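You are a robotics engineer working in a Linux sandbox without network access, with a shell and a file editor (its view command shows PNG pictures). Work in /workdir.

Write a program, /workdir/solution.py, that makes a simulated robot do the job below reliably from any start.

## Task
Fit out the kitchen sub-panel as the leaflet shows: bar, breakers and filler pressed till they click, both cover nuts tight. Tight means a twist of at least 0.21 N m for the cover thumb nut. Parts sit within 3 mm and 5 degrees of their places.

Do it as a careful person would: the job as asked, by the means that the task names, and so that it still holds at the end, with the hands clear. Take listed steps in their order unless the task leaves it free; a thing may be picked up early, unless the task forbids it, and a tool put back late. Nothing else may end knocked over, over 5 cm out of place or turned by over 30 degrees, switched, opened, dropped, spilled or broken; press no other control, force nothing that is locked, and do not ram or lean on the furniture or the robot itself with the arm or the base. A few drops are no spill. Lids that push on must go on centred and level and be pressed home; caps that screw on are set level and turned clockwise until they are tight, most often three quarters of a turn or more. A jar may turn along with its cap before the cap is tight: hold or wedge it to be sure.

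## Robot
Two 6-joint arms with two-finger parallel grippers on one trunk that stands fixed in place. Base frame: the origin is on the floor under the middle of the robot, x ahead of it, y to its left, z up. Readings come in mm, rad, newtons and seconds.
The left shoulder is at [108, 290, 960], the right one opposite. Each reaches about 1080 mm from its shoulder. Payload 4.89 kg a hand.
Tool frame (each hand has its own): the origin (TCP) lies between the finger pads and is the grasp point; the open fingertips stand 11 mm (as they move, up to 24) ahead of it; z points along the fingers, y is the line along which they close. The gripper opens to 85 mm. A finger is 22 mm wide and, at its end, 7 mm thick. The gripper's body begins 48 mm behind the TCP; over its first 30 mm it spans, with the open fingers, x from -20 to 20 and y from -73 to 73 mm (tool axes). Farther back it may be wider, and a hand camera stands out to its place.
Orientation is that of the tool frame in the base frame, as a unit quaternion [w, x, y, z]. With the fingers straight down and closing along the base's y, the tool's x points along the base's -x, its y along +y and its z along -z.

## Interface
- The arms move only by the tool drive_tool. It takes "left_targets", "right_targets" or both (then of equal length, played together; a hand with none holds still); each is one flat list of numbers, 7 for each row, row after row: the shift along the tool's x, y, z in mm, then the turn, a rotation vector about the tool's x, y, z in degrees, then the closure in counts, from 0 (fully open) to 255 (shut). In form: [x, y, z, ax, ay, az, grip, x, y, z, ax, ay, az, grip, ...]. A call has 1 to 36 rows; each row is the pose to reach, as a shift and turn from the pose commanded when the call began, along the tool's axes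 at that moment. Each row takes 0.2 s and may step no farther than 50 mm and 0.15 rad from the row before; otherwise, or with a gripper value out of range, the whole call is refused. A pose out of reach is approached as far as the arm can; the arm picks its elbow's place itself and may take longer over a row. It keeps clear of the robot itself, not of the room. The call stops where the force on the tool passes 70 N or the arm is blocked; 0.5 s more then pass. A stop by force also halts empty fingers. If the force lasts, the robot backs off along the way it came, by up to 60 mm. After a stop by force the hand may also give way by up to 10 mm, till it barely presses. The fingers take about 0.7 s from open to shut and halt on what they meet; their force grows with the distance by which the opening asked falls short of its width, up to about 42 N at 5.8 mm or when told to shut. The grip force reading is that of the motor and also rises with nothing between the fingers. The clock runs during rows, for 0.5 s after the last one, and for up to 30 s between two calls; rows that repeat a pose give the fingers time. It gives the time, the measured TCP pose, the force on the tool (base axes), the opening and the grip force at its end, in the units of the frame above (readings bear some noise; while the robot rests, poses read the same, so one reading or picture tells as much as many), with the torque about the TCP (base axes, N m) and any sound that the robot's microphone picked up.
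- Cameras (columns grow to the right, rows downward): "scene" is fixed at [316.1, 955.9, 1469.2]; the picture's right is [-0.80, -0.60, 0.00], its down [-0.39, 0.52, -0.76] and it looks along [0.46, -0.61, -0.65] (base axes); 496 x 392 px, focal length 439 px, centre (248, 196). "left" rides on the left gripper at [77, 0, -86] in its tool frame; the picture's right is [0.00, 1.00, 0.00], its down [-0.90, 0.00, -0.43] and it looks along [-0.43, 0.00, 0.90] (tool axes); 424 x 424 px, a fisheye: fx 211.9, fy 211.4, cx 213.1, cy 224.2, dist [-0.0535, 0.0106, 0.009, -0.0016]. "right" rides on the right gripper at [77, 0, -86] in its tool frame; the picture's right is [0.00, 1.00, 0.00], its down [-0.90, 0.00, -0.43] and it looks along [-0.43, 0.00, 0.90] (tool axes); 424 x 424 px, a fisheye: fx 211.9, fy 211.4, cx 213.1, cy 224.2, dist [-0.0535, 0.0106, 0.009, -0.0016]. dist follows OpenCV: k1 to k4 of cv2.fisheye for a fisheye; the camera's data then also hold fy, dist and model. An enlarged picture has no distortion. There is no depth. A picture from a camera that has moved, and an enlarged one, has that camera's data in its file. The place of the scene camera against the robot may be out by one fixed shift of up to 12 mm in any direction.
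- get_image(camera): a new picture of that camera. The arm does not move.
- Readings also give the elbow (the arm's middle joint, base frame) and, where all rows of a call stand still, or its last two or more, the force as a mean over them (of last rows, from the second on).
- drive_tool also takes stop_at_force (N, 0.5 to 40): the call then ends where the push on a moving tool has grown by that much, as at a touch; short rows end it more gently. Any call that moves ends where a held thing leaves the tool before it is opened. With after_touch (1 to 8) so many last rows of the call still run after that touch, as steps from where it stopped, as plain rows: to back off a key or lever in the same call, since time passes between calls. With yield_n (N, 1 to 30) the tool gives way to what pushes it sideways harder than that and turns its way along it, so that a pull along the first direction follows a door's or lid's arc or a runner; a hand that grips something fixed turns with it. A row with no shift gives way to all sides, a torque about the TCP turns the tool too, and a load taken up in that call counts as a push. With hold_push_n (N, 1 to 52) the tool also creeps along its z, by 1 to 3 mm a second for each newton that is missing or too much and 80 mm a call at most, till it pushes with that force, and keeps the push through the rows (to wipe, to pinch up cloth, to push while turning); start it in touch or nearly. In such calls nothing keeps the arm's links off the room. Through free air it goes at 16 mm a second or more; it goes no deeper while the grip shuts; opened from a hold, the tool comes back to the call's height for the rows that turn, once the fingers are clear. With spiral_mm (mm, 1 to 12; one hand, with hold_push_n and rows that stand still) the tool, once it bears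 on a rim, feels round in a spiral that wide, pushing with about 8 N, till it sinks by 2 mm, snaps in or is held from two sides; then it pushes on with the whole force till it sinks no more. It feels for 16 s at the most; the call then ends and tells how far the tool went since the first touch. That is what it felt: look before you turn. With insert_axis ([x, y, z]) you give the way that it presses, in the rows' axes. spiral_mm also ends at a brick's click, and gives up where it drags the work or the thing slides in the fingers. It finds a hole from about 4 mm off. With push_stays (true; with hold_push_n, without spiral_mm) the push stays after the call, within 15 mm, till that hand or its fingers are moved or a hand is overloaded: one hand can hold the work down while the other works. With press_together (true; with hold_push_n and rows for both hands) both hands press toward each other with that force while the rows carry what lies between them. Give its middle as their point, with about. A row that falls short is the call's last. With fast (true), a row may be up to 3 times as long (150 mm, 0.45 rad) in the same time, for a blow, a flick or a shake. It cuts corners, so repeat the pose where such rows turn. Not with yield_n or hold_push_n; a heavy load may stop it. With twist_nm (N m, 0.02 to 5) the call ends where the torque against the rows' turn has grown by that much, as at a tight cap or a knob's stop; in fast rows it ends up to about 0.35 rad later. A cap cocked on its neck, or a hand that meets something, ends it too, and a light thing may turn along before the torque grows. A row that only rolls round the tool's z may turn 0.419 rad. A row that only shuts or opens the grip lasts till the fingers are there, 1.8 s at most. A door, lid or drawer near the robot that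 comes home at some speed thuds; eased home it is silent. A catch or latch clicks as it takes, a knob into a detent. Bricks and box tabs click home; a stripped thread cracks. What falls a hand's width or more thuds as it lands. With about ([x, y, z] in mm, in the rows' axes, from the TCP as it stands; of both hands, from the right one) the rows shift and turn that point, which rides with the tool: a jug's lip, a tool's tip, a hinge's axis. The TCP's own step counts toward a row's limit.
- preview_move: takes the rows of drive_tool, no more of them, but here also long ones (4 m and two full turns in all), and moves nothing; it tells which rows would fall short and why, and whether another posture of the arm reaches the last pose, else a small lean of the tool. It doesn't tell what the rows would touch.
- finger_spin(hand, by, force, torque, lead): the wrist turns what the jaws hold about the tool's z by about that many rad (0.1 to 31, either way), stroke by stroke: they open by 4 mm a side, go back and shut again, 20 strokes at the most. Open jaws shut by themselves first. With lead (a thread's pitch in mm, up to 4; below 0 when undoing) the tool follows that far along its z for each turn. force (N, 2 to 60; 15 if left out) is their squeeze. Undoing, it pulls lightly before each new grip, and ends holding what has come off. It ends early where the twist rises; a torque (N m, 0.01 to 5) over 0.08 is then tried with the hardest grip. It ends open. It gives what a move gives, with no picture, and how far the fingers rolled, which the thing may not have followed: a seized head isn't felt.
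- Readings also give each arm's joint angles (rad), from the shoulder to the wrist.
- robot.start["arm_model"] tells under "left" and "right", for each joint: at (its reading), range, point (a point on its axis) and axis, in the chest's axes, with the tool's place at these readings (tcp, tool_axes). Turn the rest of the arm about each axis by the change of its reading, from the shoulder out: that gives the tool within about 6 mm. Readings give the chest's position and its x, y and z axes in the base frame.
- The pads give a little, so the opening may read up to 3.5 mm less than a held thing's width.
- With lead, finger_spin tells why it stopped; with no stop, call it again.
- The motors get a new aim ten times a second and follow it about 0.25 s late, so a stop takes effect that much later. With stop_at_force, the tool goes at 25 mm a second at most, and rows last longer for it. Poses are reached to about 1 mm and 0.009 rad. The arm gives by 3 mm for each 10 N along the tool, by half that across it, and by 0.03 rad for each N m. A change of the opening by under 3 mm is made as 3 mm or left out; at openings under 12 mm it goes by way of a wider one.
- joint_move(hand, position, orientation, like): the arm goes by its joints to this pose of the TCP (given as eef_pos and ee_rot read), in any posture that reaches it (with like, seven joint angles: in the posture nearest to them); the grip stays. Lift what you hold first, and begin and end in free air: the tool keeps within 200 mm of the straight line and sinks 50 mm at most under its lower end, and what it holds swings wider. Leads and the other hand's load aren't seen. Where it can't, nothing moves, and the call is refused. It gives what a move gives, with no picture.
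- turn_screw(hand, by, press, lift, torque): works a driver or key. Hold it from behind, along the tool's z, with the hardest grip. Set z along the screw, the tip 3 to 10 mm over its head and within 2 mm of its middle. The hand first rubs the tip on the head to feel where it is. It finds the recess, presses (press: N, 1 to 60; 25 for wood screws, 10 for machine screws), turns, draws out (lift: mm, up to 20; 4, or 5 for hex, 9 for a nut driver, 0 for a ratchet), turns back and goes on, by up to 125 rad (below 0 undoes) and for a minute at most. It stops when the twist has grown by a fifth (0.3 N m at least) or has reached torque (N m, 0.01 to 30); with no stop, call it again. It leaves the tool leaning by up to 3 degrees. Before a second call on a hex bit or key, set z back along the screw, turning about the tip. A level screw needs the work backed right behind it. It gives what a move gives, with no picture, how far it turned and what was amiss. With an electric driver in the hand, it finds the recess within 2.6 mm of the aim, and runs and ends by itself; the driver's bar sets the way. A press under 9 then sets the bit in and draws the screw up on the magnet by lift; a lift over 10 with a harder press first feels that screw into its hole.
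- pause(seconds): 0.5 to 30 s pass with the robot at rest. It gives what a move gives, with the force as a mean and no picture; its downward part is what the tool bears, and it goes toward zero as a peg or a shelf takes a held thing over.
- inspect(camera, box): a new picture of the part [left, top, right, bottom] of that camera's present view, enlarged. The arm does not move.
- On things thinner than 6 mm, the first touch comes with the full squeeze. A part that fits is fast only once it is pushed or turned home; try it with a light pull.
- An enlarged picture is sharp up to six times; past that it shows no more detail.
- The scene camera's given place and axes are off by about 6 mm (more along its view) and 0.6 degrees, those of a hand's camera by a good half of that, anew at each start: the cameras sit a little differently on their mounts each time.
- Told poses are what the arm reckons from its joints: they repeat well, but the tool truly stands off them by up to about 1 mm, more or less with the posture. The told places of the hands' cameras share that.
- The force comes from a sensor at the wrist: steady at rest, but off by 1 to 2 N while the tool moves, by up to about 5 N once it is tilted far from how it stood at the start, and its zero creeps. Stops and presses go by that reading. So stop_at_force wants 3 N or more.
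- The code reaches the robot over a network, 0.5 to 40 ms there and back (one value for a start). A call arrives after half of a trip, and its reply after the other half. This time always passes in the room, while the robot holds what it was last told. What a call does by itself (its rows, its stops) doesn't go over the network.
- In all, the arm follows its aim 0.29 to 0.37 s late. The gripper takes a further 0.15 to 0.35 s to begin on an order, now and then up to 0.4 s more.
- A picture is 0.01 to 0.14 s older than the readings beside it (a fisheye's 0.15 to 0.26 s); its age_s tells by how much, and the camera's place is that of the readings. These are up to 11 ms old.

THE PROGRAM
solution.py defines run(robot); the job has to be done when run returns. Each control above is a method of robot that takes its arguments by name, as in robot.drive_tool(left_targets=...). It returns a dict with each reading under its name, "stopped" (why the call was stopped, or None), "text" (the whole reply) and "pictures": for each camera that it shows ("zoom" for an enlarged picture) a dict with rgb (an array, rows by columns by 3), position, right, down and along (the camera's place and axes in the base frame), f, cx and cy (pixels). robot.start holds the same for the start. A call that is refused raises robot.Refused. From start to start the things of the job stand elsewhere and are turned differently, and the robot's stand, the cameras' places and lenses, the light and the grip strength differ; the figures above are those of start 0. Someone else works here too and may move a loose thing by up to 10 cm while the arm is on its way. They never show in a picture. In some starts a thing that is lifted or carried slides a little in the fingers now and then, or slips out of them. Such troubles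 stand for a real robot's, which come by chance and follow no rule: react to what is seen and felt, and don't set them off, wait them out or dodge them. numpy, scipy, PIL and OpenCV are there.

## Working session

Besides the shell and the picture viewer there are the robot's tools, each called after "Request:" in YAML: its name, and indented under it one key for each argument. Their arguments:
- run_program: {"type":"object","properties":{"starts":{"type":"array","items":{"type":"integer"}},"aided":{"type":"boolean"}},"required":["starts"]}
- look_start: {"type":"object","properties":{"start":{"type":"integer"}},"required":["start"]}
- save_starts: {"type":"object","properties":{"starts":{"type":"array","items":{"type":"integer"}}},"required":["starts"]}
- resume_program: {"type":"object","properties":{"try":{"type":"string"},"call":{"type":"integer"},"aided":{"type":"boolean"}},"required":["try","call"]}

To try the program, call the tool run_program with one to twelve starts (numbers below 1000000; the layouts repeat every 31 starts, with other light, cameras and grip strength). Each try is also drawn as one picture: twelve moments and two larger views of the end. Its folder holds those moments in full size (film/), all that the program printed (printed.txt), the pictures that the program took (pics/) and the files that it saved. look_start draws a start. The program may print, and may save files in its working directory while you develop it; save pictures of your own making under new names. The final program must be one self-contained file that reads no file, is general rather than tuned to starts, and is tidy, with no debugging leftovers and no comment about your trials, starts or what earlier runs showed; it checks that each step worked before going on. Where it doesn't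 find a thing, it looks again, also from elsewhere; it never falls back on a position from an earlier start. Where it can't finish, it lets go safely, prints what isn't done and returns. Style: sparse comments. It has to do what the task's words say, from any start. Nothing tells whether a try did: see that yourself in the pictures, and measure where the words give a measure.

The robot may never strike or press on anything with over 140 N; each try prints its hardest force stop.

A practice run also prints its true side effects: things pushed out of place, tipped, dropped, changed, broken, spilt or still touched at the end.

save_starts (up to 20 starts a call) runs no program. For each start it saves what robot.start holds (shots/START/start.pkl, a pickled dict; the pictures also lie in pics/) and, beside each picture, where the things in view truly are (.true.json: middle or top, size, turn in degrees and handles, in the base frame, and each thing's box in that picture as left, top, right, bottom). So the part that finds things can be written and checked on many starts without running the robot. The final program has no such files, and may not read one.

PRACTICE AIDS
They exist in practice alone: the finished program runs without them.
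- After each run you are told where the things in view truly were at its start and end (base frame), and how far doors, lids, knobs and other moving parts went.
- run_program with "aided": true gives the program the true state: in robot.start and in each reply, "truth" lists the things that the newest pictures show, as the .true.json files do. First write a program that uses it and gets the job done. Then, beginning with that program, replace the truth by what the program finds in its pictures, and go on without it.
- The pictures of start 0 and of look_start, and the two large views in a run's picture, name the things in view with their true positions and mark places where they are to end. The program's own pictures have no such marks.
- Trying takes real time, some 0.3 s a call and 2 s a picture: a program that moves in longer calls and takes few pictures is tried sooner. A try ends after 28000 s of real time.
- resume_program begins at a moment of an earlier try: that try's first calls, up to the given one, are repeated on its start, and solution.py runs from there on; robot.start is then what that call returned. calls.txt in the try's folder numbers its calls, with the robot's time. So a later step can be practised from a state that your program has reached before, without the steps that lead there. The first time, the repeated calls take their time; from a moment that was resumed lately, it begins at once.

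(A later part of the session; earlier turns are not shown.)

```bash
cd /workdir; cat src/e_view.py src/f_hand.py src/g_fit.py
```

```text
from d_parts import *  #DEV
# ---------------------------------------------------------------- pictures

def chroma(image):
    """Red against blue, and green against both."""
    r, g, b = np.moveaxis(image / (image.sum(-1, keepdims=True) + 20), -1, 0)
    return np.stack([r - b, 1.5 * g - 0.75 * (r + b)], -1)


def ramp(value, zero, one):
    return np.clip((value - zero) / (one - zero), 0, 1)


def camera_pose(picture):
    u, _, w = np.linalg.svd(np.column_stack([picture[k] for k in ("right", "down", "along")]))
    return pose(picture["position"], u @ w)


class View:
    """An enlarged picture of a hand camera, taken with the tool at a pose.

    mount (the camera's correction) and grey (how it shows a grey as dark as the board) are shared by all its views.
    screen holds the fingers.
    """

    def __init__(self, picture, tool, mount, grey, screen):
        self.told, self.tool = camera_pose(picture), tool
        self.mount, self.grey, self.screen = mount, grey, screen
        self.f, self.centre = picture["f"], np.array([picture["cx"], picture["cy"]]) - 0.5
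        self.image = cv2.GaussianBlur(np.asarray(picture["rgb"], np.float32), (0, 0), 0.7)
        self.size = np.array(self.image.shape[1::-1])

    @property
    def T(self):
        return self.told @ self.mount

    def project(self, points):
        q = apply(inv(self.T), points)
        depth = np.maximum(q[..., 2], 1e-3)
        return self.centre + self.f * q[..., :2] / depth[..., None], depth

    def inside(self, uv, border=2):
        return (uv[..., 0] > border) & (uv[..., 1] > border) & \
            (uv[..., 0] < self.size[0] - 1 - border) & (uv[..., 1] < self.size[1] - 1 - border)

    def rays(self, uv):
        d = (np.asarray(uv, float) - self.centre) / self.f
        return unit(np.concatenate([d, np.ones(d.shape[:-1] + (1,))], -1)) @ self.T[:3, :3].T

    def sample(self, image, uv):
        flat = uv.reshape(len(uv), -1, 2).astype(np.float32)
        got = cv2.remap(image, flat, None, cv2.INTER_LINEAR, borderMode=cv2.BORDER_REPLICATE)
        return got.reshape(uv.shape[:-1] + image.shape[2:])

    def tones(self):
        """How much each pixel looks like each tone, from 0 to 255."""
        image = cv2.GaussianBlur(self.image, (0, 0), 0.8) * (40 / self.grey).astype(np.float32)
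        (warm, green), level = np.moveaxis(chroma(image), 2, 0), image.mean(2)
        neutral = ramp(np.hypot(warm, green), 0.11, 0.05)
        tones = {GREY: neutral, WHITE: neutral * ramp(level, 62, 100), DARK: neutral * ramp(level, 130, 80),
                 RED: ramp(-green, 0.1, 0.2) * ramp(warm, 0.1, 0.25), GREEN: ramp(green, 0.06, 0.16),
                 BLUE: ramp(-warm, 0.1, 0.2)}
        return (255 * np.array([tones[t] for t in sorted(tones)])).astype(np.uint8)

    def cues(self):
        """Brightness and hue, on a scale on which their contrasts compare."""
        image = cv2.GaussianBlur(self.image, (0, 0), 1.0) * (40 / self.grey).astype(np.float32)
        return np.dstack([np.log(image.mean(2) + 15), 2.5 * chroma(image)])

    def contours(self):
        """For eight directions, each pixel's distance to the next edge that runs that way, in quarter pixels."""
        dx, dy = (cv2.Sobel(self.cues(), -1, *d) * 125 for d in ((1, 0), (0, 1)))
        best = (dx * dx + dy * dy).argmax(2)[..., None]
        dx, dy = (np.take_along_axis(d, best, 2)[..., 0] for d in (dx, dy))
        edge = cv2.Canny(dx.astype(np.int16), dy.astype(np.int16), 24, 48, L2gradient=True) > 0
        way = np.arctan2(dx, -dy) * 8 / np.pi
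        far = [cv2.distanceTransform(1 - (edge & (np.abs((way - k + 4) % 8 - 4) < 1)).astype(np.uint8), cv2.DIST_L2, 3)
               for k in range(8)]
        return np.minimum(4 * np.array(far), 255).astype(np.uint8)

    def pixels(self, uv):
        """Rows and columns next to picture points."""
        return tuple(np.clip(uv[..., k] + 0.5, 0, self.size[k] - 1).astype(np.intp) for k in (1, 0))

    def visible(self, edges, solid, T, screen):
        eye = apply(inv(T), self.T[:3, 3])
        to_eye = unit(eye - edges.p)
        a, b = (to_eye * edges.n).sum(1), (to_eye * edges.m).sum(1)
        facing = np.where(edges.rim, a * b < 0, np.maximum(a, b) > 0.12)
        facing &= np.abs((to_eye * unit(edges.t)).sum(1)) < 0.95
        i = np.nonzero(facing & self.inside(self.project(apply(T, edges.p))[0], 5))[0]
        near = edges.p[i] + 1.2 * to_eye[i]
        i = i[~solid.grown(-0.3).hide(eye, near)]
        return i[~(self.screen + screen).hide(self.T[:3, 3], apply(T, edges.p[i]))]

    def match(self, edges, i, T, reach):
        """Finds the picture's edge next to each piece.

        Returns the normals of the planes through the eye and the edges found, and weights (0 where there is none).
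        """
        X, span = apply(T, edges.p[i]), edges.t[i] @ T[:3, :3].T
        (uv, depth), (end, _) = self.project(X), self.project(X + span)
        along = end - uv
        across = unit(along)[:, ::-1] * (1, -1)
        scale = self.f / depth
        step = np.clip(reach * scale / 8, 0.5, 1.5)
        offsets = np.arange(-11, 12) * step[:, None]
        grid = (uv[:, None, None] + offsets[:, :, None, None] * across[:, None, None]
                + np.linspace(-0.75, 0.75, 5)[:, None] * along[:, None, None])
        profile = self.sample(self.image, grid).mean(2)
        slope = (profile[:, 2:] - profile[:, :-2]) / (2 * step[:, None, None])
        level = profile[:, 1:-1].mean(2) + 25
        hue = slope - profile[:, 1:-1] * (slope.mean(2) / level)[..., None]
        strength = np.sqrt((slope ** 2).mean(2) + 3 * (hue ** 2).mean(2))
        a, b, c = strength[:, :-2], strength[:, 1:-1], strength[:, 2:]
        peak = (b >= a) & (b > c) & (b / level[:, 1:-1] > 0.012) & (b > 0.9)
        side = np.sign(np.round(((self.project(X + edges.light[i] @ T[:3, :3].T)[0] - uv) * across).sum(1), 6))
        peak &= side[:, None] * slope[:, 1:-1].mean(2) >= 0
        place = offsets[:, 2:-2] + step[:, None] * 0.5 * (a - c) / np.minimum(a - 2 * b + c, -1e-6)
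        sure = np.minimum(b / level[:, 1:-1] / 0.06, 1)
        sigma = np.maximum(reach * scale, 2.0)[:, None] * 0.6
        merit = np.where(peak, (sure + 0.15 * b / (b.max(1, keepdims=True) + 1e-6))
                         * np.exp(-0.5 * (place / sigma) ** 2), 0)
        k = (np.arange(len(i)), merit.argmax(1))
        found = uv + np.where(merit[k] > 0, place[k], 0)[:, None] * across
        plane = unit(np.cross(self.rays(found), self.rays(found + unit(along))))
        weight = np.where(merit[k] > 0.01, sure[k], 0) * np.clip(norm(along, axis=1) / 3, 0.3, 1)
        return plane, weight


def nudge(T, step, centre):
    """The pose shifted by step[:3] and turned by step[3:] (rad) about a centre."""
    R = rotation(step[3:])
    return pose(centre + step[:3] + R @ (T[:3, 3] - centre), R @ T[:3, :3])


from e_view import *  #DEV
# ---------------------------------------------------------------- the hands

class Link:
    """The robot, its newest readings and the number of clicks heard so far."""

    def __init__(self, robot):
        self.robot, self.reply, self.clicks = robot, robot.start, 0

    def call(self, control, **arguments):
        try:
            self.reply = getattr(self.robot, control)(**arguments)
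        except self.robot.Refused as refusal:
            raise Trouble(f"{control} was refused: {refusal}") from None
        trace(control, arguments, self.reply)  #DEV
        heard = " ".join(line for line in self.reply["text"].splitlines() if line.startswith("heard"))
        self.clicks += "snap" in heard or "click" in heard
        return self.reply


@functools.lru_cache(maxsize=None)
def jaws(width):
    """The two fingers in the tool frame, their ends first."""
    tip, y = fingertip(width), width / 2
    side = [(-11, 11, y, y + 7.5, tip - 6, tip), (-11, 11, y, y + 14, tip - 36, tip - 6),
            (-8, 8, y + 14, y + 21, tip - 38, tip - 22), (-19.5, 19.5, max(y - 3, 0), y + 16, tip - 60, tip - 38),
            (-13, 13, y + 16, y + 31, tip - 56, tip - 40), (-20, 20, 0, y * 0.7 + 44, tip - 74, tip - 56),
            (-20, 20, 0, max(y + 31, 68), -112, tip - 74)]
    return Boxes.spans([(x0, x1, s * y0, s * y1, z0, z1) for x0, x1, y0, y1, z0, z1 in side for s in (-1, 1)])


class Hand:
    """An arm with its gripper and camera.

    bias takes its pose readings to where its camera places things; aim is the pose last commanded, as it would read.
    """

    def __init__(self, link, name):
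        self.link, self.name = link, name
        start = link.robot.start
        self.arm = Kinematics(start["arm_model"][name], np.array(start["chest position"]))
        self.lens = start["pictures"][name]
        self.aim, self.bias, self.pairs = self.told, np.eye(4), []
        self.camera = inv(self.told) @ camera_pose(self.lens)
        self.mount, self.grey = np.eye(4), np.full(3, 45.0)
        self.palm = (Boxes.spans([(-40, 40, -40, 40, -160, -72), (0, 75, -20, 20, -135, -105)])
                     + Boxes.spans([(-20, 20, -20, 20, -30, 3)]).at(self.camera))
        self.closure = 0
        self.load, self.tried = Boxes(), []

    def reading(self, what):
        return self.link.reply[f"{self.name}_{what}"]

    @property
    def told(self):
        return pose(self.reading("eef_pos"), Rotation.from_quat(np.roll(self.reading("ee_rot"), -1)).as_matrix())

    @property
    def T(self):
        return self.bias @ self.told

    @property
    def aimed(self):
        return self.bias @ self.aim

    @property
    def width(self):
        return self.reading("grip_width")

    def tries(self, T):
        """How often it has lately tried in vain to grip something at about this pose."""
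        return sum(within(T, other, 7, 9) for other in self.tried)

    def outfit(self, width=None):
        """Gripper, camera and load in the tool frame."""
        return jaws(int(np.clip(self.width if width is None else width, 0, 85))) + self.palm + self.load

    def figure(self, q, outfit):
        return outfit.at(self.arm.chain(q)[0]) + self.arm.links(q)

    def body(self, T=None, outfit=None, spare=-20):
        """Hand and arm at a pose, as they stand if none is given. None if it is out of reach."""
        T = self.T if T is None else T
        q = self.arm.solve(T, spare)
        return None if q is None else (self.outfit() if outfit is None else outfit).at(T) + self.arm.links(q)

    def room(self, T, obstacles, outfit=None, spare=6.0):
        body = self.body(T, outfit, spare)
        return -np.inf if body is None else body.clearance(obstacles)

    # -- moving

    def play(self, poses, **options):
        """Runs rows through the poses. Returns why the call was stopped, if it was."""
        for first in range(0, len(poses), 36):
            here, before = inv(self.aimed), self.told
            steps = [here @ T for T in poses[first:first + 36]]
            rows = [(*D[:3, 3], *np.degrees(rotvec(D)), self.closure) for D in steps]
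            rows = meddle(self, rows, options)  #DEV
            stopped = self.link.call("drive_tool", **{self.name + "_targets": np.ravel(rows).tolist()}, **options)["stopped"]
            aim, told = self.aim @ steps[-1], self.told
            if stopped:
                way = unit((aim - self.aim)[:3, 3])
                aim[:3, 3] += way * (way @ (told - aim)[:3, 3])
            lost = not within(aim, told, 2.5, 1.5)
            self.aim = blend(aim, told, 1 if lost else 0.2 * (not stopped and gap(before, told)[0] > 1))
            if stopped and "left the tool" in stopped:
                raise Trouble(f"a part slipped out of the {self.name} hand")
            if stopped:
                return stopped
        return None

    def glide(self, T, step=30.0):
        distance, angle = gap(self.aimed, T)
        count = int(max(distance, 5 * angle) / step) + 1
        self.follow([blend(self.aimed, T, (i + 1) / count) for i in range(count)])

    def follow(self, poses):
        stopped = self.play(poses + poses[-1:] * 3)
        if not stopped and gap(self.T, poses[-1])[0] > 2:
            stopped = gap(self.T, poses[-1])[0] < 40 and self.play(poses[-1:] * 3)
        if stopped or not within(self.T, poses[-1], 12, 5):
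            raise Trouble(f"the {self.name} hand did not arrive: {stopped or 'out of reach'}")

    def feel(self, T, force, slowly=6.0, step=1.0):
        """Goes straight to a pose, the last of the way slowly. True if it stops at a touch."""
        A = self.aimed
        length = max(gap(A, T)[0], 0.5)
        marks = np.r_[np.arange(5, length - slowly, 5.0), np.arange(length, max(length - slowly, 0), -step)[::-1]]
        return bool(self.play([blend(A, T, mark / length) for mark in marks] + [T, T], stop_at_force=force))

    def inward(self, T):
        return unit((self.arm.base - T[:3, 3]) * (1, 1, 0))

    def raised(self, T, height):
        """The pose lifted to a height, shifted toward or from the shoulder as far as need be."""
        options = [pose(self.inward(T) * pull + EZ * (height - T[2, 3])) @ T for pull in sorted(range(-120, 200, 15), key=abs)]
        return next((P for P in options if self.arm.solve(P, 3) is not None), options[0])

    def sweep(self, qa, qb):
        A, B = self.arm.chain(qa)[0], self.arm.chain(qb)[0]
        count = int(max(gap(A, B)[0] / 42, gap(A, B)[1] / 7.2, abs(qb[5] - qa[5]) / 0.2)) + 1
        while True:
            qs = [qa + (qb - qa) * (i + 1) / count for i in range(count)]
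            poses = [self.arm.chain(q)[0] for q in qs]
            if all(within(a, b, 44, 7.6) for a, b in zip([A] + poses, poses)):
                return list(zip(poses, qs))
            count += 1 + count // 8

    def travel(self, goal, *obstacles):
        """Goes to a pose through free air, over the obstacles if need be."""
        here, outfit = self.aimed, self.outfit()
        ends = [self.arm.solve(here, -20), self.arm.solve(goal, 0)]
        if any(q is None for q in ends):
            raise Trouble("a pose is out of reach")
        margins = [min(14, *(self.figure(q, outfit).clearance(boxes) for q in ends)) - 2 for boxes in obstacles]
        top = max(here[2, 3], goal[2, 3])
        for lift in (None, 0, 40, 90, 150, 230):
            via = [] if lift is None else [self.arm.solve(self.raised(T, top + lift), 0) for T in (here, goal)]
            if any(q is None for q in via):
                continue
            stops, rows = [ends[0], *via, ends[1]], []
            for qa, qb in zip(stops, stops[1:]):
                leg = self.sweep(qa, qb)
                rows += leg + leg[-1:]
            if all(self.figure(q, outfit).clearance(boxes) >= margin
                   for _, q in rows for boxes, margin in zip(obstacles, margins)):
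                return self.follow([T for T, _ in rows[:-2]] + [goal])
        raise Trouble(f"no free way for the {self.name} hand")

    def grip(self, width):
        self.closure = int(np.clip((85.2 - width) * 3, 0, 255))
        self.play([self.aimed])

    def spin(self, **options):
        reply = self.link.call("finger_spin", hand=self.name, **options)
        self.aim, self.closure = self.told, int((85.2 - self.width) * 3)
        return reply["text"]

    # -- looking

    def snap(self, point, span):
        """An enlarged picture of what lies within span around a point."""
        lens, d = self.lens, apply(inv(self.T @ self.camera @ self.mount), point)
        off = np.arctan2(norm(d[:2]), d[2])
        radius = off * np.polyval([*lens["dist"][::-1], 1], off ** 2)
        size = np.array(lens["rgb"].shape[1::-1]) - 1
        half = np.clip(lens["f"] * np.arctan(span / 2 / norm(d)), size[0] / 12, size[0] / 2.3)
        middle = np.clip((lens["cx"], lens["cy"]) + lens["f"] * radius * unit(d[:2]), half, size - half)
        reply = self.link.robot.inspect(camera=self.name, box=[*(middle - half).tolist(), *(middle + half).tolist()])
        keep(reply, self)  #DEV
        picture = reply["pictures"]["zoom"]
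        self.reconcile(camera_pose(picture))
        tool = camera_pose(picture) @ inv(self.camera)
        return View(picture, tool, self.mount, self.grey, jaws(round(min(self.width, 85))).at(tool).grown(1.5))

    def reconcile(self, camera):
        """Works out the bias, and the camera's place on the hand, from all the pairs of readings so far."""
        self.pairs.append((self.told, camera))
        A = np.vstack([np.hstack([T[:3, :3], np.eye(3)]) for T, _ in self.pairs] + [0.2 * np.eye(6)[3:]])
        x = np.linalg.lstsq(A, np.concatenate([(C - T)[:3, 3] for T, C in self.pairs] + [np.zeros(3)]), rcond=None)[0]
        R = Rotation.from_matrix([T[:3, :3].T @ C[:3, :3] for T, C in self.pairs]).mean().as_matrix()
        self.camera, self.bias = pose(x[:3], R), pose(x[3:])

    def viewpoint(self, point, back, distance, obstacles, yaw=None):
        """A tool pose that puts the camera at a distance from a point, in the direction back. None if there is none."""
        wish = heading(self.T @ DOWN) if yaw is None else yaw
        for extra in (0, 30, -30, 60, -60, 90, -90, 130, -130, 180):
            T = frame((0, 0, 0), -back, -turn(EZ, wish + extra)[:3, 0]) @ turn(EY, 10)
            T[:3, 3] = point + distance * back - T[:3, :3] @ self.camera[:3, 3]
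            if self.room(T, obstacles) > 14:
                return T
        return None


def direction(azimuth, slope):
    return (turn(EZ, azimuth) @ turn(EY, slope))[:3, 2]


from f_hand import *  #DEV
# ---------------------------------------------------------------- fitting shapes to pictures

FREE, LEVEL = (20, 20, 20, 15, 15, 15), (20, 20, 20, 0.02, 0.02, 10)


def refine(kind, T, views, screen=Boxes(), reaches=(3, 2, 1.4, 1), slack=FREE, axes=np.eye(3), apparent=None):
    """Draws a pose onto the edges in the views. Returns it, and the share of its edges that were found.

    slack tells how far the pose may shift along and turn about the axes.
    Given the pose as it is apparent in each view alone, the camera's mount is corrected as well.
    """
    give = np.kron(np.eye(4), axes) * np.r_[slack[:3], np.radians(slack[3:]), np.repeat((4, 0.01), 3)]
    size = 12 if apparent else 6
    prior, moved = np.linalg.inv(give @ give.T)[:size, :size], np.zeros(size)
    seen, hits = [], [np.zeros(0)]
    for n, reach in enumerate((*reaches, None)):
        if n % 3 == 0:
            seen = [(v, i) for v in views for i in [v.visible(kind.edges, kind.solid, T, screen)] if len(i) > 3]
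        centre, H, g = apply(T, kind.middle), prior.copy(), prior @ moved
        for view, i in seen:
            first = apparent and n == 0
            plane, w = view.match(kind.edges, i, apparent[view] if first else T, reach or 1)
            X = apply(T, kind.edges.p[i])
            r = ((X - view.T[:3, 3]) * plane).sum(1)
            pixel = norm(centre - view.T[:3, 3]) / view.f
            if reach is None:
                hits.append((w > 0) * np.exp(-0.5 * (r / (0.3 + 0.5 * pixel)) ** 2))
                continue
            C = view.T
            J = np.hstack([plane, np.cross(X - centre, plane), -plane @ C[:3, :3],
                           -np.cross(X - C[:3, 3], plane) @ C[:3, :3]])[:, :size]
            w = w / (1 if first else 1 + (r / (0.5 * reach)) ** 2) ** 2 / (0.3 + pixel) ** 2
            H += J.T @ (J * w[:, None])
            g += J.T @ (w * r)
        if reach is not None:
            step = -np.linalg.solve(H, g)
            moved += step
            T = nudge(T, step[:6], centre)
            if apparent:
                views[0].mount[:] = views[0].mount @ pose(step[6:9], rotation(step[9:]))
    hits = np.concatenate(hits)
    return T, hits.sum() / max(len(hits), 20)


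def spot_pattern(view, image, patches, heights, yaws, step=2.5, half=150):
    """Where a flat pattern of patches (x0, x1, y0, y1, value) fits an image of the view best, and how well."""
    x0, x1, y0, y1, _ = patches[0]
    x, y = np.meshgrid(np.arange(x0, x1, step), np.arange(y0, y1, step))
    pattern = np.zeros(x.shape + image.shape[2:], np.float32)
    for a, b, c, d, value in patches:
        pattern[(x >= a) & (x <= b) & (y >= c) & (y <= d)] = value
    lens = np.array([[view.f, 0, view.centre[0]], [0, view.f, view.centre[1]], [0, 0, 1]])
    eye, along = view.T[:3, 3], view.T[:3, 2]
    best = (None, -1.0)
    for z, yaw in itertools.product(heights, yaws):
        plane = pose(eye + along * (z - eye[2]) / along[2]) @ turn(EZ, yaw) @ shift(-half * step, -half * step)
        warp = lens @ (inv(view.T) @ plane)[:3, [0, 1, 3]] * (step, step, 1)
        plan = cv2.warpPerspective(image, warp, (2 * half, 2 * half), flags=cv2.INTER_LINEAR | cv2.WARP_INVERSE_MAP)
        plan += np.random.default_rng(0).normal(0, 0.01, plan.shape).astype(np.float32)
        _, score, _, (i, j) = cv2.minMaxLoc(cv2.matchTemplate(plan, pattern, cv2.TM_CCOEFF_NORMED))
        if score > best[1]:
            best = plane @ shift(i * step - x0, j * step - y0), score
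    return best


def spot_box(view, near=None):
    """The box's pose in one view, from its row of coloured slot labels, or None."""
    hues = {RED: (0.2, -0.14), GREEN: (-0.07, 0.22), BLUE: (-0.18, -0.02), WHITE: (0, 0)}
    patches = [(2, 43, -138, 138, 0)]
    for name, slot in LEAFLET:
        half = PITCH if name == "40" else PITCH / 2
        patches.append((14, 31, slot_y(slot) - half, slot_y(slot) + half, hues[KINDS[name].colour]))
    image = chroma(view.image)
    T = spot_pattern(view, image, patches, range(715, 850, 30), range(-32, 33, 4))[0] if near is None else near @ shift(z=22.7)
    T, score = spot_pattern(view, image, patches, T[2, 3] + np.arange(-18, 19, 4.5), heading(T) + np.arange(-2, 3), 2.0, 170)
    note('box score', score)  #DEV
    return refine(KINDS["box"], T @ shift(z=-22.7), [view], slack=LEVEL)[0] if score > 0.5 else None


def spot_cover(view, level):
    """The cover's rough pose from its bright plate and dark window."""
    image = np.sqrt(view.image.min(2) / 255)
    patches = [(-107, 107, -167, 167, 0), (-95, 95, -155, 155, 1), (-55.7, -9.8, -128, 128, 0), (12, 26, -30, 30, 0)]
    T, _ = spot_pattern(view, image, patches, [level], range(0, 360, 6), 5.0, 80)
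    return spot_pattern(view, image, patches, [level], heading(T) + np.arange(-4, 5))[0] @ shift(z=-3)


def measure_grey(view, box):
    """The colour of the box's grey floor at the brightness of the board."""
    def colours(xs):
        uv = view.project(apply(box, [(x, y, 0) for x in xs for y in range(-120, 121, 8)]))[0]
        return view.sample(view.image, uv[None])[0][view.inside(uv)]

    grey, board = np.median(colours(range(-55, -30, 5)), 0), colours(range(-220, -110, 8))
    brown = chroma(board * 40 / grey)[:, 0] > 0.1
    return grey * (np.median(board[brown].mean(1)) / grey.mean() if brown.sum() > 30 else 1)
```

```bash
cd /workdir; cat src/h_find.py src/i_plan.py
```

```text
from g_fit import *  #DEV
# ---------------------------------------------------------------- finding loose parts

GOOD, SURE = 0.64, 0.82


class Thing:
    def __init__(self, kind, T):
        self.kind, self.T, self.misses = kind, T, 0

    @property
    def solid(self):
        return self.kind.solid.at(self.T)

    @property
    def middle(self):
        return apply(self.T, self.kind.middle)

    @property
    def tilt(self):
        return angle_between(self.T[:3, 2], EZ)


def novelty(view, known):
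    """For each pixel, how far it is to what is known, and how much it stands out from that. known begins with the fixtures."""
    grid = np.stack(np.meshgrid(*(np.arange(2, n + 2, 4) for n in view.size)), -1)
    far, what = (cv2.resize(a.reshape(grid.shape[:2]).astype(np.float32), tuple(view.size), interpolation=cv2.INTER_NEAREST)
                 for a in (known + view.screen).grown(1.5).cast(view.T[:3, 3], view.rays(grid.reshape(-1, 2))))
    cues, new = view.cues(), np.where(what == 0, 1, 0.25).astype(np.float32)
    for n in set(np.unique(what)) - {0, 2}:
        there = what == n
        new[there] += 0.75 * ramp(norm(cues[there] - np.median(cues[there], 0), axis=1), 0.1, 0.5)
    return far, new


def hints(colour, views, points, known):
    """For each point, how much the views agree that something new of a tone is there."""
    total, count = np.zeros((2, len(points)))
    for view in views:
        uv, depth = view.project(points)
        i = np.nonzero(view.inside(uv))[0]
        if not len(i):
            continue
        at, (far, new) = view.pixels(uv[i]), novelty(view, known)
        size = int(7 * view.f / np.median(depth[i])) | 1
        free = norm(points[i] - view.T[:3, 3], axis=1) < far[at] + 1
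        total[i] += free * np.log(0.1 + cv2.blur(view.tones[colour] * new, (size, size))[at] / 255)
        count[i] += free
    return np.where(count >= 2, np.exp((total - 0.7) / (count + 0.7)), 0)


def judge(kind, R, p, views, blur):
    """Rates many poses at once, by edges within about blur and by tones."""
    edges, i = kind.edges, np.arange(len(kind.edges.p))[::1 + len(kind.edges.p) // 100]
    points = np.vstack([edges.p[i], kind.spots]).astype(np.float32)
    sums = np.zeros((4, len(p)))
    for view in views:
        C = inv(view.T)
        turned, placed = (C[:3, :3] @ R).astype(np.float32), apply(C, p).astype(np.float32)
        eye = -(placed[:, None] @ turned)[:, 0]
        X, t = points @ turned.transpose(0, 2, 1) + placed[:, None], edges.t[i].astype(np.float32) @ turned.transpose(0, 2, 1)
        flat = X[..., :2] / X[..., 2:]
        uv = flat * view.f + view.centre.astype(np.float32)
        inside, (rows, columns), n = view.inside(uv), view.pixels(uv), len(i)
        a, b, c = ((eye @ normal.T - (at * normal).sum(1)) / placed[:, 2:] for at, normal in
                   ((edges.p[i], edges.n[i]), (edges.p[i], edges.m[i]), (kind.spots, kind.normals)))
        seen = inside[:, :n] & np.where(edges.rim[i], a * b < 0, np.maximum(a, b) > 0.12)
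        along = t[..., :2] - flat[:, :n] * t[..., 2:]
        way = np.rint(np.arctan2(along[..., 1], along[..., 0]) * (8 / np.pi)).astype(np.intp) % 8
        off = view.contours[way, rows[:, :n], columns[:, :n]] * placed[:, 2:] / (4 * view.f * blur)
        weight = inside[:, n:] * np.maximum(c, 0) * np.where(kind.tones == kind.colour, 2, 1)
        sums += ((seen / (1 + off * off)).sum(1), seen.sum(1),
                 (weight * view.tones[kind.tones, rows[:, n:], columns[:, n:]]).sum(1) / 255, weight.sum(1))
    return sums[0] / (sums[1] + 5) + 0.7 * sums[2] / (sums[3] + 3)


def grade_of(fit):
    return fit[1]


def rate(kind, T, views, screen, reaches=(3, 2, 1.4, 1), **limits):
    """The fitted pose and a grade from 0 to 1, by its edges and its tones."""
    T, share = refine(kind, T, views, screen, reaches, **limits)
    spots, agree = apply(T, kind.spots), np.zeros((3, 2))
    for view in views:
        eye, uv = view.T[:3, 3], view.project(spots)[0]
        seen = view.inside(uv) & ((unit(eye - spots) * (kind.normals @ T[:3, :3].T)).sum(1) > 0.25)
        seen &= ~(kind.solid.at(T).grown(-0.5) + screen + view.screen).hide(eye, spots)
        tone = view.tones[(kind.tones, *view.pixels(uv))] / 255
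        agree += [(tone[m].sum(), m.sum()) for m in (seen, seen & (kind.tones == kind.colour), seen & kind.telling)]
    tones, tell = (agree[:2, 0] / (agree[:2, 1] + 1)).min(), (agree[2, 0] + 1) / (agree[2, 1] + 1)
    return T, share * min(1, tones / 0.7) * (0.8 + 0.2 * min(1, tell / 0.8))


def best_twin(kind, T, views, screen, reach=60):
    """The best fit among a pose and those within reach of it that look much like it."""
    best = rate(kind, T, views, screen)
    for _ in range(3):
        twins = [P for P in (best[0] @ twin for twin in kind.twins) if norm(apply(P, kind.middle) - apply(T, kind.middle)) < reach]
        other = max((rate(kind, P, views, screen) for P in twins), key=grade_of, default=best)
        if other[1] <= best[1] + 0.002:
            break
        best = other
    return best


def guesses(kind, part, near, known, tumble, count=1800):
    """Orientations of a kind, and places near a point for a part of it. tumble is their spread (rad) round its rests."""
    rng = np.random.default_rng(1)
    rests = np.array([kind.resting(rest) for rest in kind.rests])[rng.integers(len(kind.rests), size=count)]
    R = (Rotation.from_rotvec(np.outer(rng.uniform(0, 2 * np.pi, count), EZ))
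         * Rotation.from_rotvec(rng.normal(size=(count, 3)) * tumble)).as_matrix() @ rests[:, :3, :3]
    mark = near + (R @ (rng.uniform(-0.6, 0.6, (count, 3, 1)) * part.h.T))[..., 0] + rng.normal(size=(count, 3)) * (2 + 3 * tumble)
    if not tumble:
        floor = near[2] - min(known.cast(near, -EZ[None])[0][0], 70)
        mark[:, 2] = floor + rests[:, 2, :3] @ part.c[0] + rests[:, 2, 3] + rng.uniform(-4, 8, count).clip(0)
    return R, mark


def evolve(kind, part, R, mark, views):
    """The few best poses that come of varying the guesses and picking among them, over and over."""
    rng, scale = np.random.default_rng(2), max(1, kind.radius / 80)
    lever = 23 * scale ** 2 if kind.radius > 35 else kind.radius / 1.5
    for keep, blur, spread in ((60, 5, 3.5), (40, 4, 2.5), (24, 3, 1.6), (12, 2, 1), (3, 1.5, 0)):
        order = np.argsort(-judge(kind, R, mark - R @ part.c[0], views, blur * scale))[:600]
        R, mark = R[order], mark[order]
        chosen = []
        for n in range(len(R)):
            if len(chosen) < keep and all(norm(mark[n] - mark[m]) + 25 * norm(R[n] - R[m]) > 8 for m in chosen):
                chosen.append(n)
        R, mark = R[chosen], mark[chosen]
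        if spread:
            parent, varied = np.arange(900) % len(R), (np.arange(900) >= len(R))[:, None]
            noise = rng.normal(size=(900, 6)) * spread * scale * varied * rng.uniform(0.3, 1.2, (900, 1))
            R, mark = Rotation.from_rotvec(noise[:, :3] / lever).as_matrix() @ R[parent], mark[parent] + noise[:, 3:]
    return [pose(m - r @ part.c[0], r) for r, m in zip(R, mark)]


def hunt(kind, part, near, views, known, tumbled=False):
    """The pose that fits best with a part (a box) of the kind near a point, and its grade."""
    views = [v for v in views if v.inside(v.project(near)[0], 10)]
    clear = [v for v in views if not (known + v.screen).hide(v.T[:3, 3], near[None])[0]]
    clear = sorted(clear, key=lambda v: norm(v.T[:3, 3] - near) / v.f * (1 + norm(v.project(near)[0] - v.centre) / 300))[:4]
    screen, best = known.grown(-1), (None, 0.0)
    for tumble in (0, 0.3, 1.5) if tumbled else (0,):
        if len(clear) > 1 and best[1] < SURE:
            poses = evolve(kind, part, *guesses(kind, part, near, known, tumble), clear)
            fit = max((rate(kind, T, views, screen) for T in poses), key=grade_of)
            best = max(best, best_twin(kind, fit[0], views, screen) if fit[1] > 0.25 else fit, key=grade_of)
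    return best


def hunt_near(kind, rough, views, screen, shifts, turns, reaches=(3, 2, 1.4, 1)):
    """The best fit round a rough pose, which is off by about so many mm along, and rad about, the axes."""
    rng, part = np.random.default_rng(1), kind.solid[0]
    marks = apply(rough, part.c[0]) + rng.normal(size=(3000, 3)) * shifts
    R = Rotation.from_rotvec(rng.normal(size=(3000, 3)) * turns).as_matrix() @ rough[:3, :3]
    return max((rate(kind, T, views, screen, reaches) for T in [rough, *evolve(kind, part, R, marks, views)]), key=grade_of)


def hunt_cover(views, roughs, screen):
    """The cover's pose and its grade. It may lie higher, lower or more aslant than the rough poses have it."""
    best = (None, 0.0)
    for rough in roughs:
        if best[1] < SURE:
            fit = hunt_near(KINDS["cover"], rough, views, screen, (15, 15, 22), (0.22, 0.22, 0.1), (6, 5, 4, 3, 2, 1.5, 1, 1))
            best = max(best, fit, key=grade_of)
    return best


def plausible(thing, known):
    """Whether a thing rests on something other than the leaflet, without being inside anything bulky."""
    supports = known[:2] + known[3:]
    return thing.solid.clearance(supports) < 3.5 and thing.solid.clearance(supports[supports.h.prod(1) > 200]) > -7


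def recognise(wanted, views, points, known, tumbled=False):
    """Things of the wanted names that lie among the points. Of tumbled ones, doubtful fits wait for better ones."""
    wanted, found, doubtful = list(wanted), [], []

    def accept(thing):
        nonlocal known
        wanted.remove(thing.kind.name)
        found.append(thing)
        known += thing.solid

    for colour in (GREEN, RED, BLUE, GREY):
        strength, untried, misses = None, np.ones(len(points)), 0
        while misses < 8 + 4 * tumbled:
            rivals = [(KINDS[name], part) for name in sorted(set(wanted)) for part, tone in KINDS[name].marks
                      if tone == colour or max(tone, colour) < RED]
            if rivals and strength is None:
                strength = hints(colour, views, points, known)
            if not rivals or (strength * untried).max() < 0.3:
                break
            k = (strength * untried).argmax()
            seed = points[k]
            for _ in range(3):
                near = norm((points - seed) * (1, 1, 0.4), axis=1) < 22
                seed = np.average(points[near], 0, strength[near] ** 4 + 1e-9)
            untried[near] = untried[k] = 0
            fits = [(Thing(kind, T), grade) for kind, part in rivals
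                    for T, grade in [hunt(kind, part, seed, views, known, tumbled)] if grade > GOOD]
            note('  hunt', seed.round(), *(x for t, g in fits for x in (t.kind.name, float(g), t.solid.clearance(known))))  #DEV
            thing, grade = max((fit for fit in fits if plausible(fit[0], known)), key=grade_of, default=(None, 0))
            if grade > (SURE if tumbled else GOOD):
                accept(thing)
                strength = None
            else:
                misses += 1
                doubtful += [(thing, grade)] if thing else []
    for thing, _ in sorted(doubtful, key=grade_of, reverse=True):
        if thing.kind.name in wanted and plausible(thing, known):
            accept(thing)
    return found


from h_find import *  #DEV
# ---------------------------------------------------------------- planning grasps

STEEPEST = 62
LEANS = [turn(axis, sign * angle) for angle in (20, 35, 50, 70, 90) for axis in (EY, EX) for sign in (1, -1)]


@functools.lru_cache(maxsize=None)
def pinch_grasps(kind):
    """The ways in which the pads can lie on a kind's faces, in groups of one orientation, the firmest first."""
    groups = []
    for axis, span in kind.pinches:
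        s, closing = np.reshape(span, (3, 2)).astype(float), np.eye(3)[axis]
        width = s[axis, 1] - s[axis, 0]
        s[axis] = s[axis].mean()
        face = np.array(list(itertools.product(*(np.arange(lo + 0.5, hi + 0.01) if hi > lo else [lo] for lo, hi in s))))
        fingers = jaws(int(width) + 4).at(shift(z=-fingertip(int(width) + 4)))
        for angle in np.arange(0, 360, 7.5 if kind.name == "nut" else 15):
            z = turn(closing, angle)[:3, (axis + 2) % 3]
            A, group = frame(s.mean(1), z, cross(closing, z)), []
            x, _, depth = apply(inv(A), face).T
            for u, tip in itertools.product(np.linspace(-1, 1, 7 + 8 * (x.max() > 40)) * max(x.max() - 7, 4),
                                            depth.min() + np.r_[6:19:1.5, 20:36:3]):
                under = (np.abs(x - u) < 11) & (depth < tip)
                if (under.sum() > min(130, 0.45 * len(face)) and tip < depth.max() + 6
                        and fingers.at(A @ shift(u, 0, tip)).clearance(kind.solid) > 1.4):
                    merit = min(under.sum() / min(280, len(face)), 1) - norm(face[under].mean(0) - kind.middle) / 100
                    group.append((merit - abs(u) / 1000, A @ shift(u, 0, tip - fingertip(width))))
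            group.sort(key=lambda pair: -pair[0])
            for spin, flip in itertools.product(range(0, 180, 20) if kind.name == "nut" else [0], (0, 180)):
                S, F = turn(EZ, spin), turn(EZ, flip)
                groups.append([Grasp(S @ G @ F, width, merit) for merit, G in group])
    return [group for group in groups if group]


def slope(T):
    return angle_between(T[:3, 2], -EZ)


def levelled(kind, T):
    """The pose turned about its middle into the nearest one that it can rest in."""
    up = max((T[:3, :3] @ rest[2, :3] for rest in kind.rests), key=lambda v: v[2])
    return nudge(T, np.r_[0, 0, 0, unit(cross(up, EZ)) * np.radians(angle_between(up, EZ))], apply(T, kind.middle))


class Access:
    """How a hand gets at a thing: the grasp, the opening, and the shift that takes it into free air."""

    def __init__(self, thing, grasp, opening, away):
        self.thing, self.grasp, self.opening, self.away = thing, grasp, opening, away
        self.T = thing.T @ grasp.G


class Planner:
    """Finds how to get hold of a kind of thing, setting it down and taking it anew where need be."""

    def __init__(self, hand, kind, board, others, margin):
        self.hand, self.kind, self.board = hand, kind, board
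        self.ground, self.others = FIXTURES[:2].at(board), others.grown(margin)
        self.obstacles, self.solved = self.ground + self.others, {}

    def access(self, thing, grasp):
        key = thing, grasp.G.tobytes()
        if key not in self.solved:
            self.solved[key] = self.approach(thing, grasp)
        return self.solved[key]

    def approach(self, thing, grasp):
        T, hand = thing.T @ grasp.G, self.hand
        if jaws(int(grasp.width)).at(T).clearance(self.obstacles, 2) < 1 or hand.room(T, self.obstacles, hand.palm) < 5:
            return None
        if hand.tries(T) > 1:
            return None
        around, solid = self.obstacles + thing.solid, thing.solid
        tight = min(solid.clearance(self.others), 0) - 0.5
        for extra, way in itertools.product((20, 14, 10) if grasp.rough else (14, 8), (EZ, unit(EZ + hand.inward(T) / 2), -T[:3, 2])):
            opening, found = int(min(grasp.width + extra, 85)), None
            for distance in range(0, 170, 10):
                move = pose(way * distance)
                empty, load = jaws(opening).at(move @ T).clearance(around), solid.at(move).clearance(self.others)
                if empty < 1 or load < tight or hand.room(move @ T, self.obstacles, hand.palm, 3) < 5:
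                    break
                if distance >= 30 and min(empty, load) > 11:
                    found = Access(thing, grasp, opening, way * distance)
                    if solid.at(move).clearance(CLUTTER.at(self.board)) > 8:
                        break
            if found:
                return found
        return None

    def accesses(self, thing, groups, sag=None, rest=None):
        """The grasps that work, the better ones first.

        With sag they are rough ones, made as if the thing were turned by it. With rest they also suit setting it down so.
        """
        poses = [thing.T @ (np.eye(4) if sag is None else sag)] + ([] if rest is None else [self.kind.resting(rest)])
        rated = [(group[0].merit - sum((a / 70) ** 2 for a in slopes), group) for group in groups
                 for slopes in [[slope(P @ group[0].G) for P in poses]] if max(slopes) < STEEPEST]
        for _, group in sorted(rated, key=lambda pair: -pair[0]):
            if self.hand.room(poses[0] @ group[0].G, self.obstacles, self.hand.palm, -20) < -25:
                continue
            tips = jaws(int(group[0].width))[:4]
            grasps = (g if sag is None else Grasp(sag @ g.G, g.width, g.merit, True) for g in group
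                      if rest is None or tips.at(poses[1] @ g.G).corners()[:, 2].min() > 1.2)
            yield from itertools.islice(filter(None, (self.access(thing, g) for g in grasps)), 2)

    def direct(self, thing):
        """An access that leads to fitting the thing without setting it down again."""
        for grasp in sorted(self.kind.holds, key=lambda g: (abs(g.G[1, 3]), -(thing.T @ g.G @ DOWN)[0, 0])):
            found = slope(thing.T @ grasp.G) < 25 and self.access(thing, grasp)
            if found:
                return found
        if self.kind.name == "bar":
            groups = [group for group in pinch_grasps(self.kind) if abs(group[0].G[1, 2]) < 0.55]
            return next((found for sag in self.sags(thing) for found in self.accesses(thing, groups, sag)), None)
        return None

    def spots(self):
        """Roomy places on the board within easy reach."""
        rated, mark = [], Boxes.spans([(-1, 1, -1, 1, 4, 30)])
        if self.kind.name == "cover":
            return [self.board @ shift(x, y) for y in (293, 280, -280) for x in (-46, -20, -60)]
        for x, y in itertools.product(range(-180, 100, 10), range(-370, 400, 15)):
            P = self.board @ shift(x, y)
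            if norm((P[:3, 3] - self.hand.arm.base)[:2]) < 870:
                room = min(mark.at(P).clearance(self.others, 70), x - BOARD[0] - 5, y - BOARD[2] - 5)
                rated.append((room + 0.05 * min(x, -100), P))
        chosen = []
        for room, P in sorted(rated, key=lambda pair: -pair[0]):
            if room > 5 and len(chosen) < 10 and all(gap(P, other)[0] > 40 for other in chosen):
                chosen.append(P)
        return chosen

    def places(self, rest):
        """The thing at the spots where it has room, each with the spot's rank."""
        for (rank, P), yaw in itertools.product(enumerate(self.spots), range(0, 360, 30)):
            thing = Thing(self.kind, P @ self.kind.resting(rest, yaw))
            corners = apply(inv(self.board), thing.solid.corners())
            if thing.solid.clearance(self.others) > 4 and np.all(corners[:, :2] > (BOARD[0] + 8, BOARD[2] + 8)):
                yield rank, thing

    def setting_down(self, places, grasp):
        """Accesses to the places, first those that are roomy and have the hand point away from the shoulder."""
        def awkward(place):
            T = place[1].T @ grasp.G
            return 0.3 * place[0] + T[:3, 2] @ self.hand.inward(T) - 0.1 * (T @ DOWN)[0, 0]

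        return filter(None, (self.access(thing, grasp) for _, thing in sorted(places, key=awkward)))

    def sags(self, thing):
        yield None
        flat = inv(thing.T) @ levelled(self.kind, thing.T)
        if gap(flat, np.eye(4))[1] > 8:
            yield flat
        if self.kind.name == "bar":
            yield from (flat @ shift(z=10) @ turn(EY, roll) @ shift(z=-10) for roll in (-6, 6, -12, 12, -24, 24))

    def transfer(self, thing, depth, rests=None):
        """Where to take and where to leave a thing so that it can be fitted after so many transfers (any, for 0)."""
        kind = self.kind
        rests = rests or kind.rests[:1 if depth == 1 else None]
        if kind.name == "nut":
            rests = [rest @ turn(EZ, spin) for rest in rests for spin in range(0, 180 if abs(rest[2, 2]) < 1 - 1e-6 else 1, 20)]
        for sag, rest in itertools.product(self.sags(thing), rests):
            settle, places, leads_on = np.eye(4) if sag is None else sag, None, {}
            for take in itertools.islice(self.accesses(thing, pinch_grasps(kind), sag, rest), 16):
                places = list(self.places(rest @ inv(settle))) if places is None else places
                for leave in self.setting_down([p for p in places if leads_on.get(p[1], True)], take.grasp):
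                    if depth and leave.thing not in leads_on:
                        lying = Thing(kind, leave.thing.T @ settle)
                        leads_on[leave.thing] = self.direct(lying) if depth == 1 else self.transfer(lying, depth - 1)
                    if leads_on.get(leave.thing, True):
                        return take, leave
        return None

    def manages(self, thing):
        return bool(self.direct(thing) or self.transfer(thing, 0))

    def dragging(self, thing):
        """A tool pose that has the shut fingertips on a thing's top, and the shift to draw it by."""
        solid, outfit = thing.solid, jaws(0) + self.hand.palm
        above, tight = thing.middle + 100 * EZ, min(solid.clearance(self.others), 0) - 1
        top = pose(above - EZ * min(solid.cast(above, -EZ[None])[0][0], 100))
        touches = [top @ turn(direction(azimuth, 90), lean) @ turn(EZ, yaw) @ DOWN @ shift(z=-fingertip(0))
                   for lean in (0, 15, 30) for azimuth in range(0, 360 if lean else 1, 45) for yaw in range(-90, 270, 30)]
        touches = [T for T in touches if self.hand.room(T, self.obstacles, outfit) > 1.5]
        fallback = None
        for distance, azimuth in itertools.product((25, 50, 12, 80), range(0, 360, 30)):
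            way = [pose(direction(azimuth, 90) * distance * share) for share in (1, 0.75, 0.5, 0.25)]
            moved = Thing(self.kind, way[0] @ thing.T)
            before, after = apply(inv(self.board), [thing.middle, moved.middle])[:, 0]
            if after > min(before, BOARD[0] + 30) and all(solid.at(move).clearance(self.others) > tight for move in way):
                touch = next((T for T in touches if self.hand.room(way[0] @ T, self.obstacles, outfit) > 1.5), None)
                if touch is not None and self.manages(moved):
                    return touch, way[0]
                fallback = fallback or (touch is not None and (touch, way[0]))
        if not fallback:
            raise Trouble(f"there is no way to take the {self.kind.name}")
        return fallback
```

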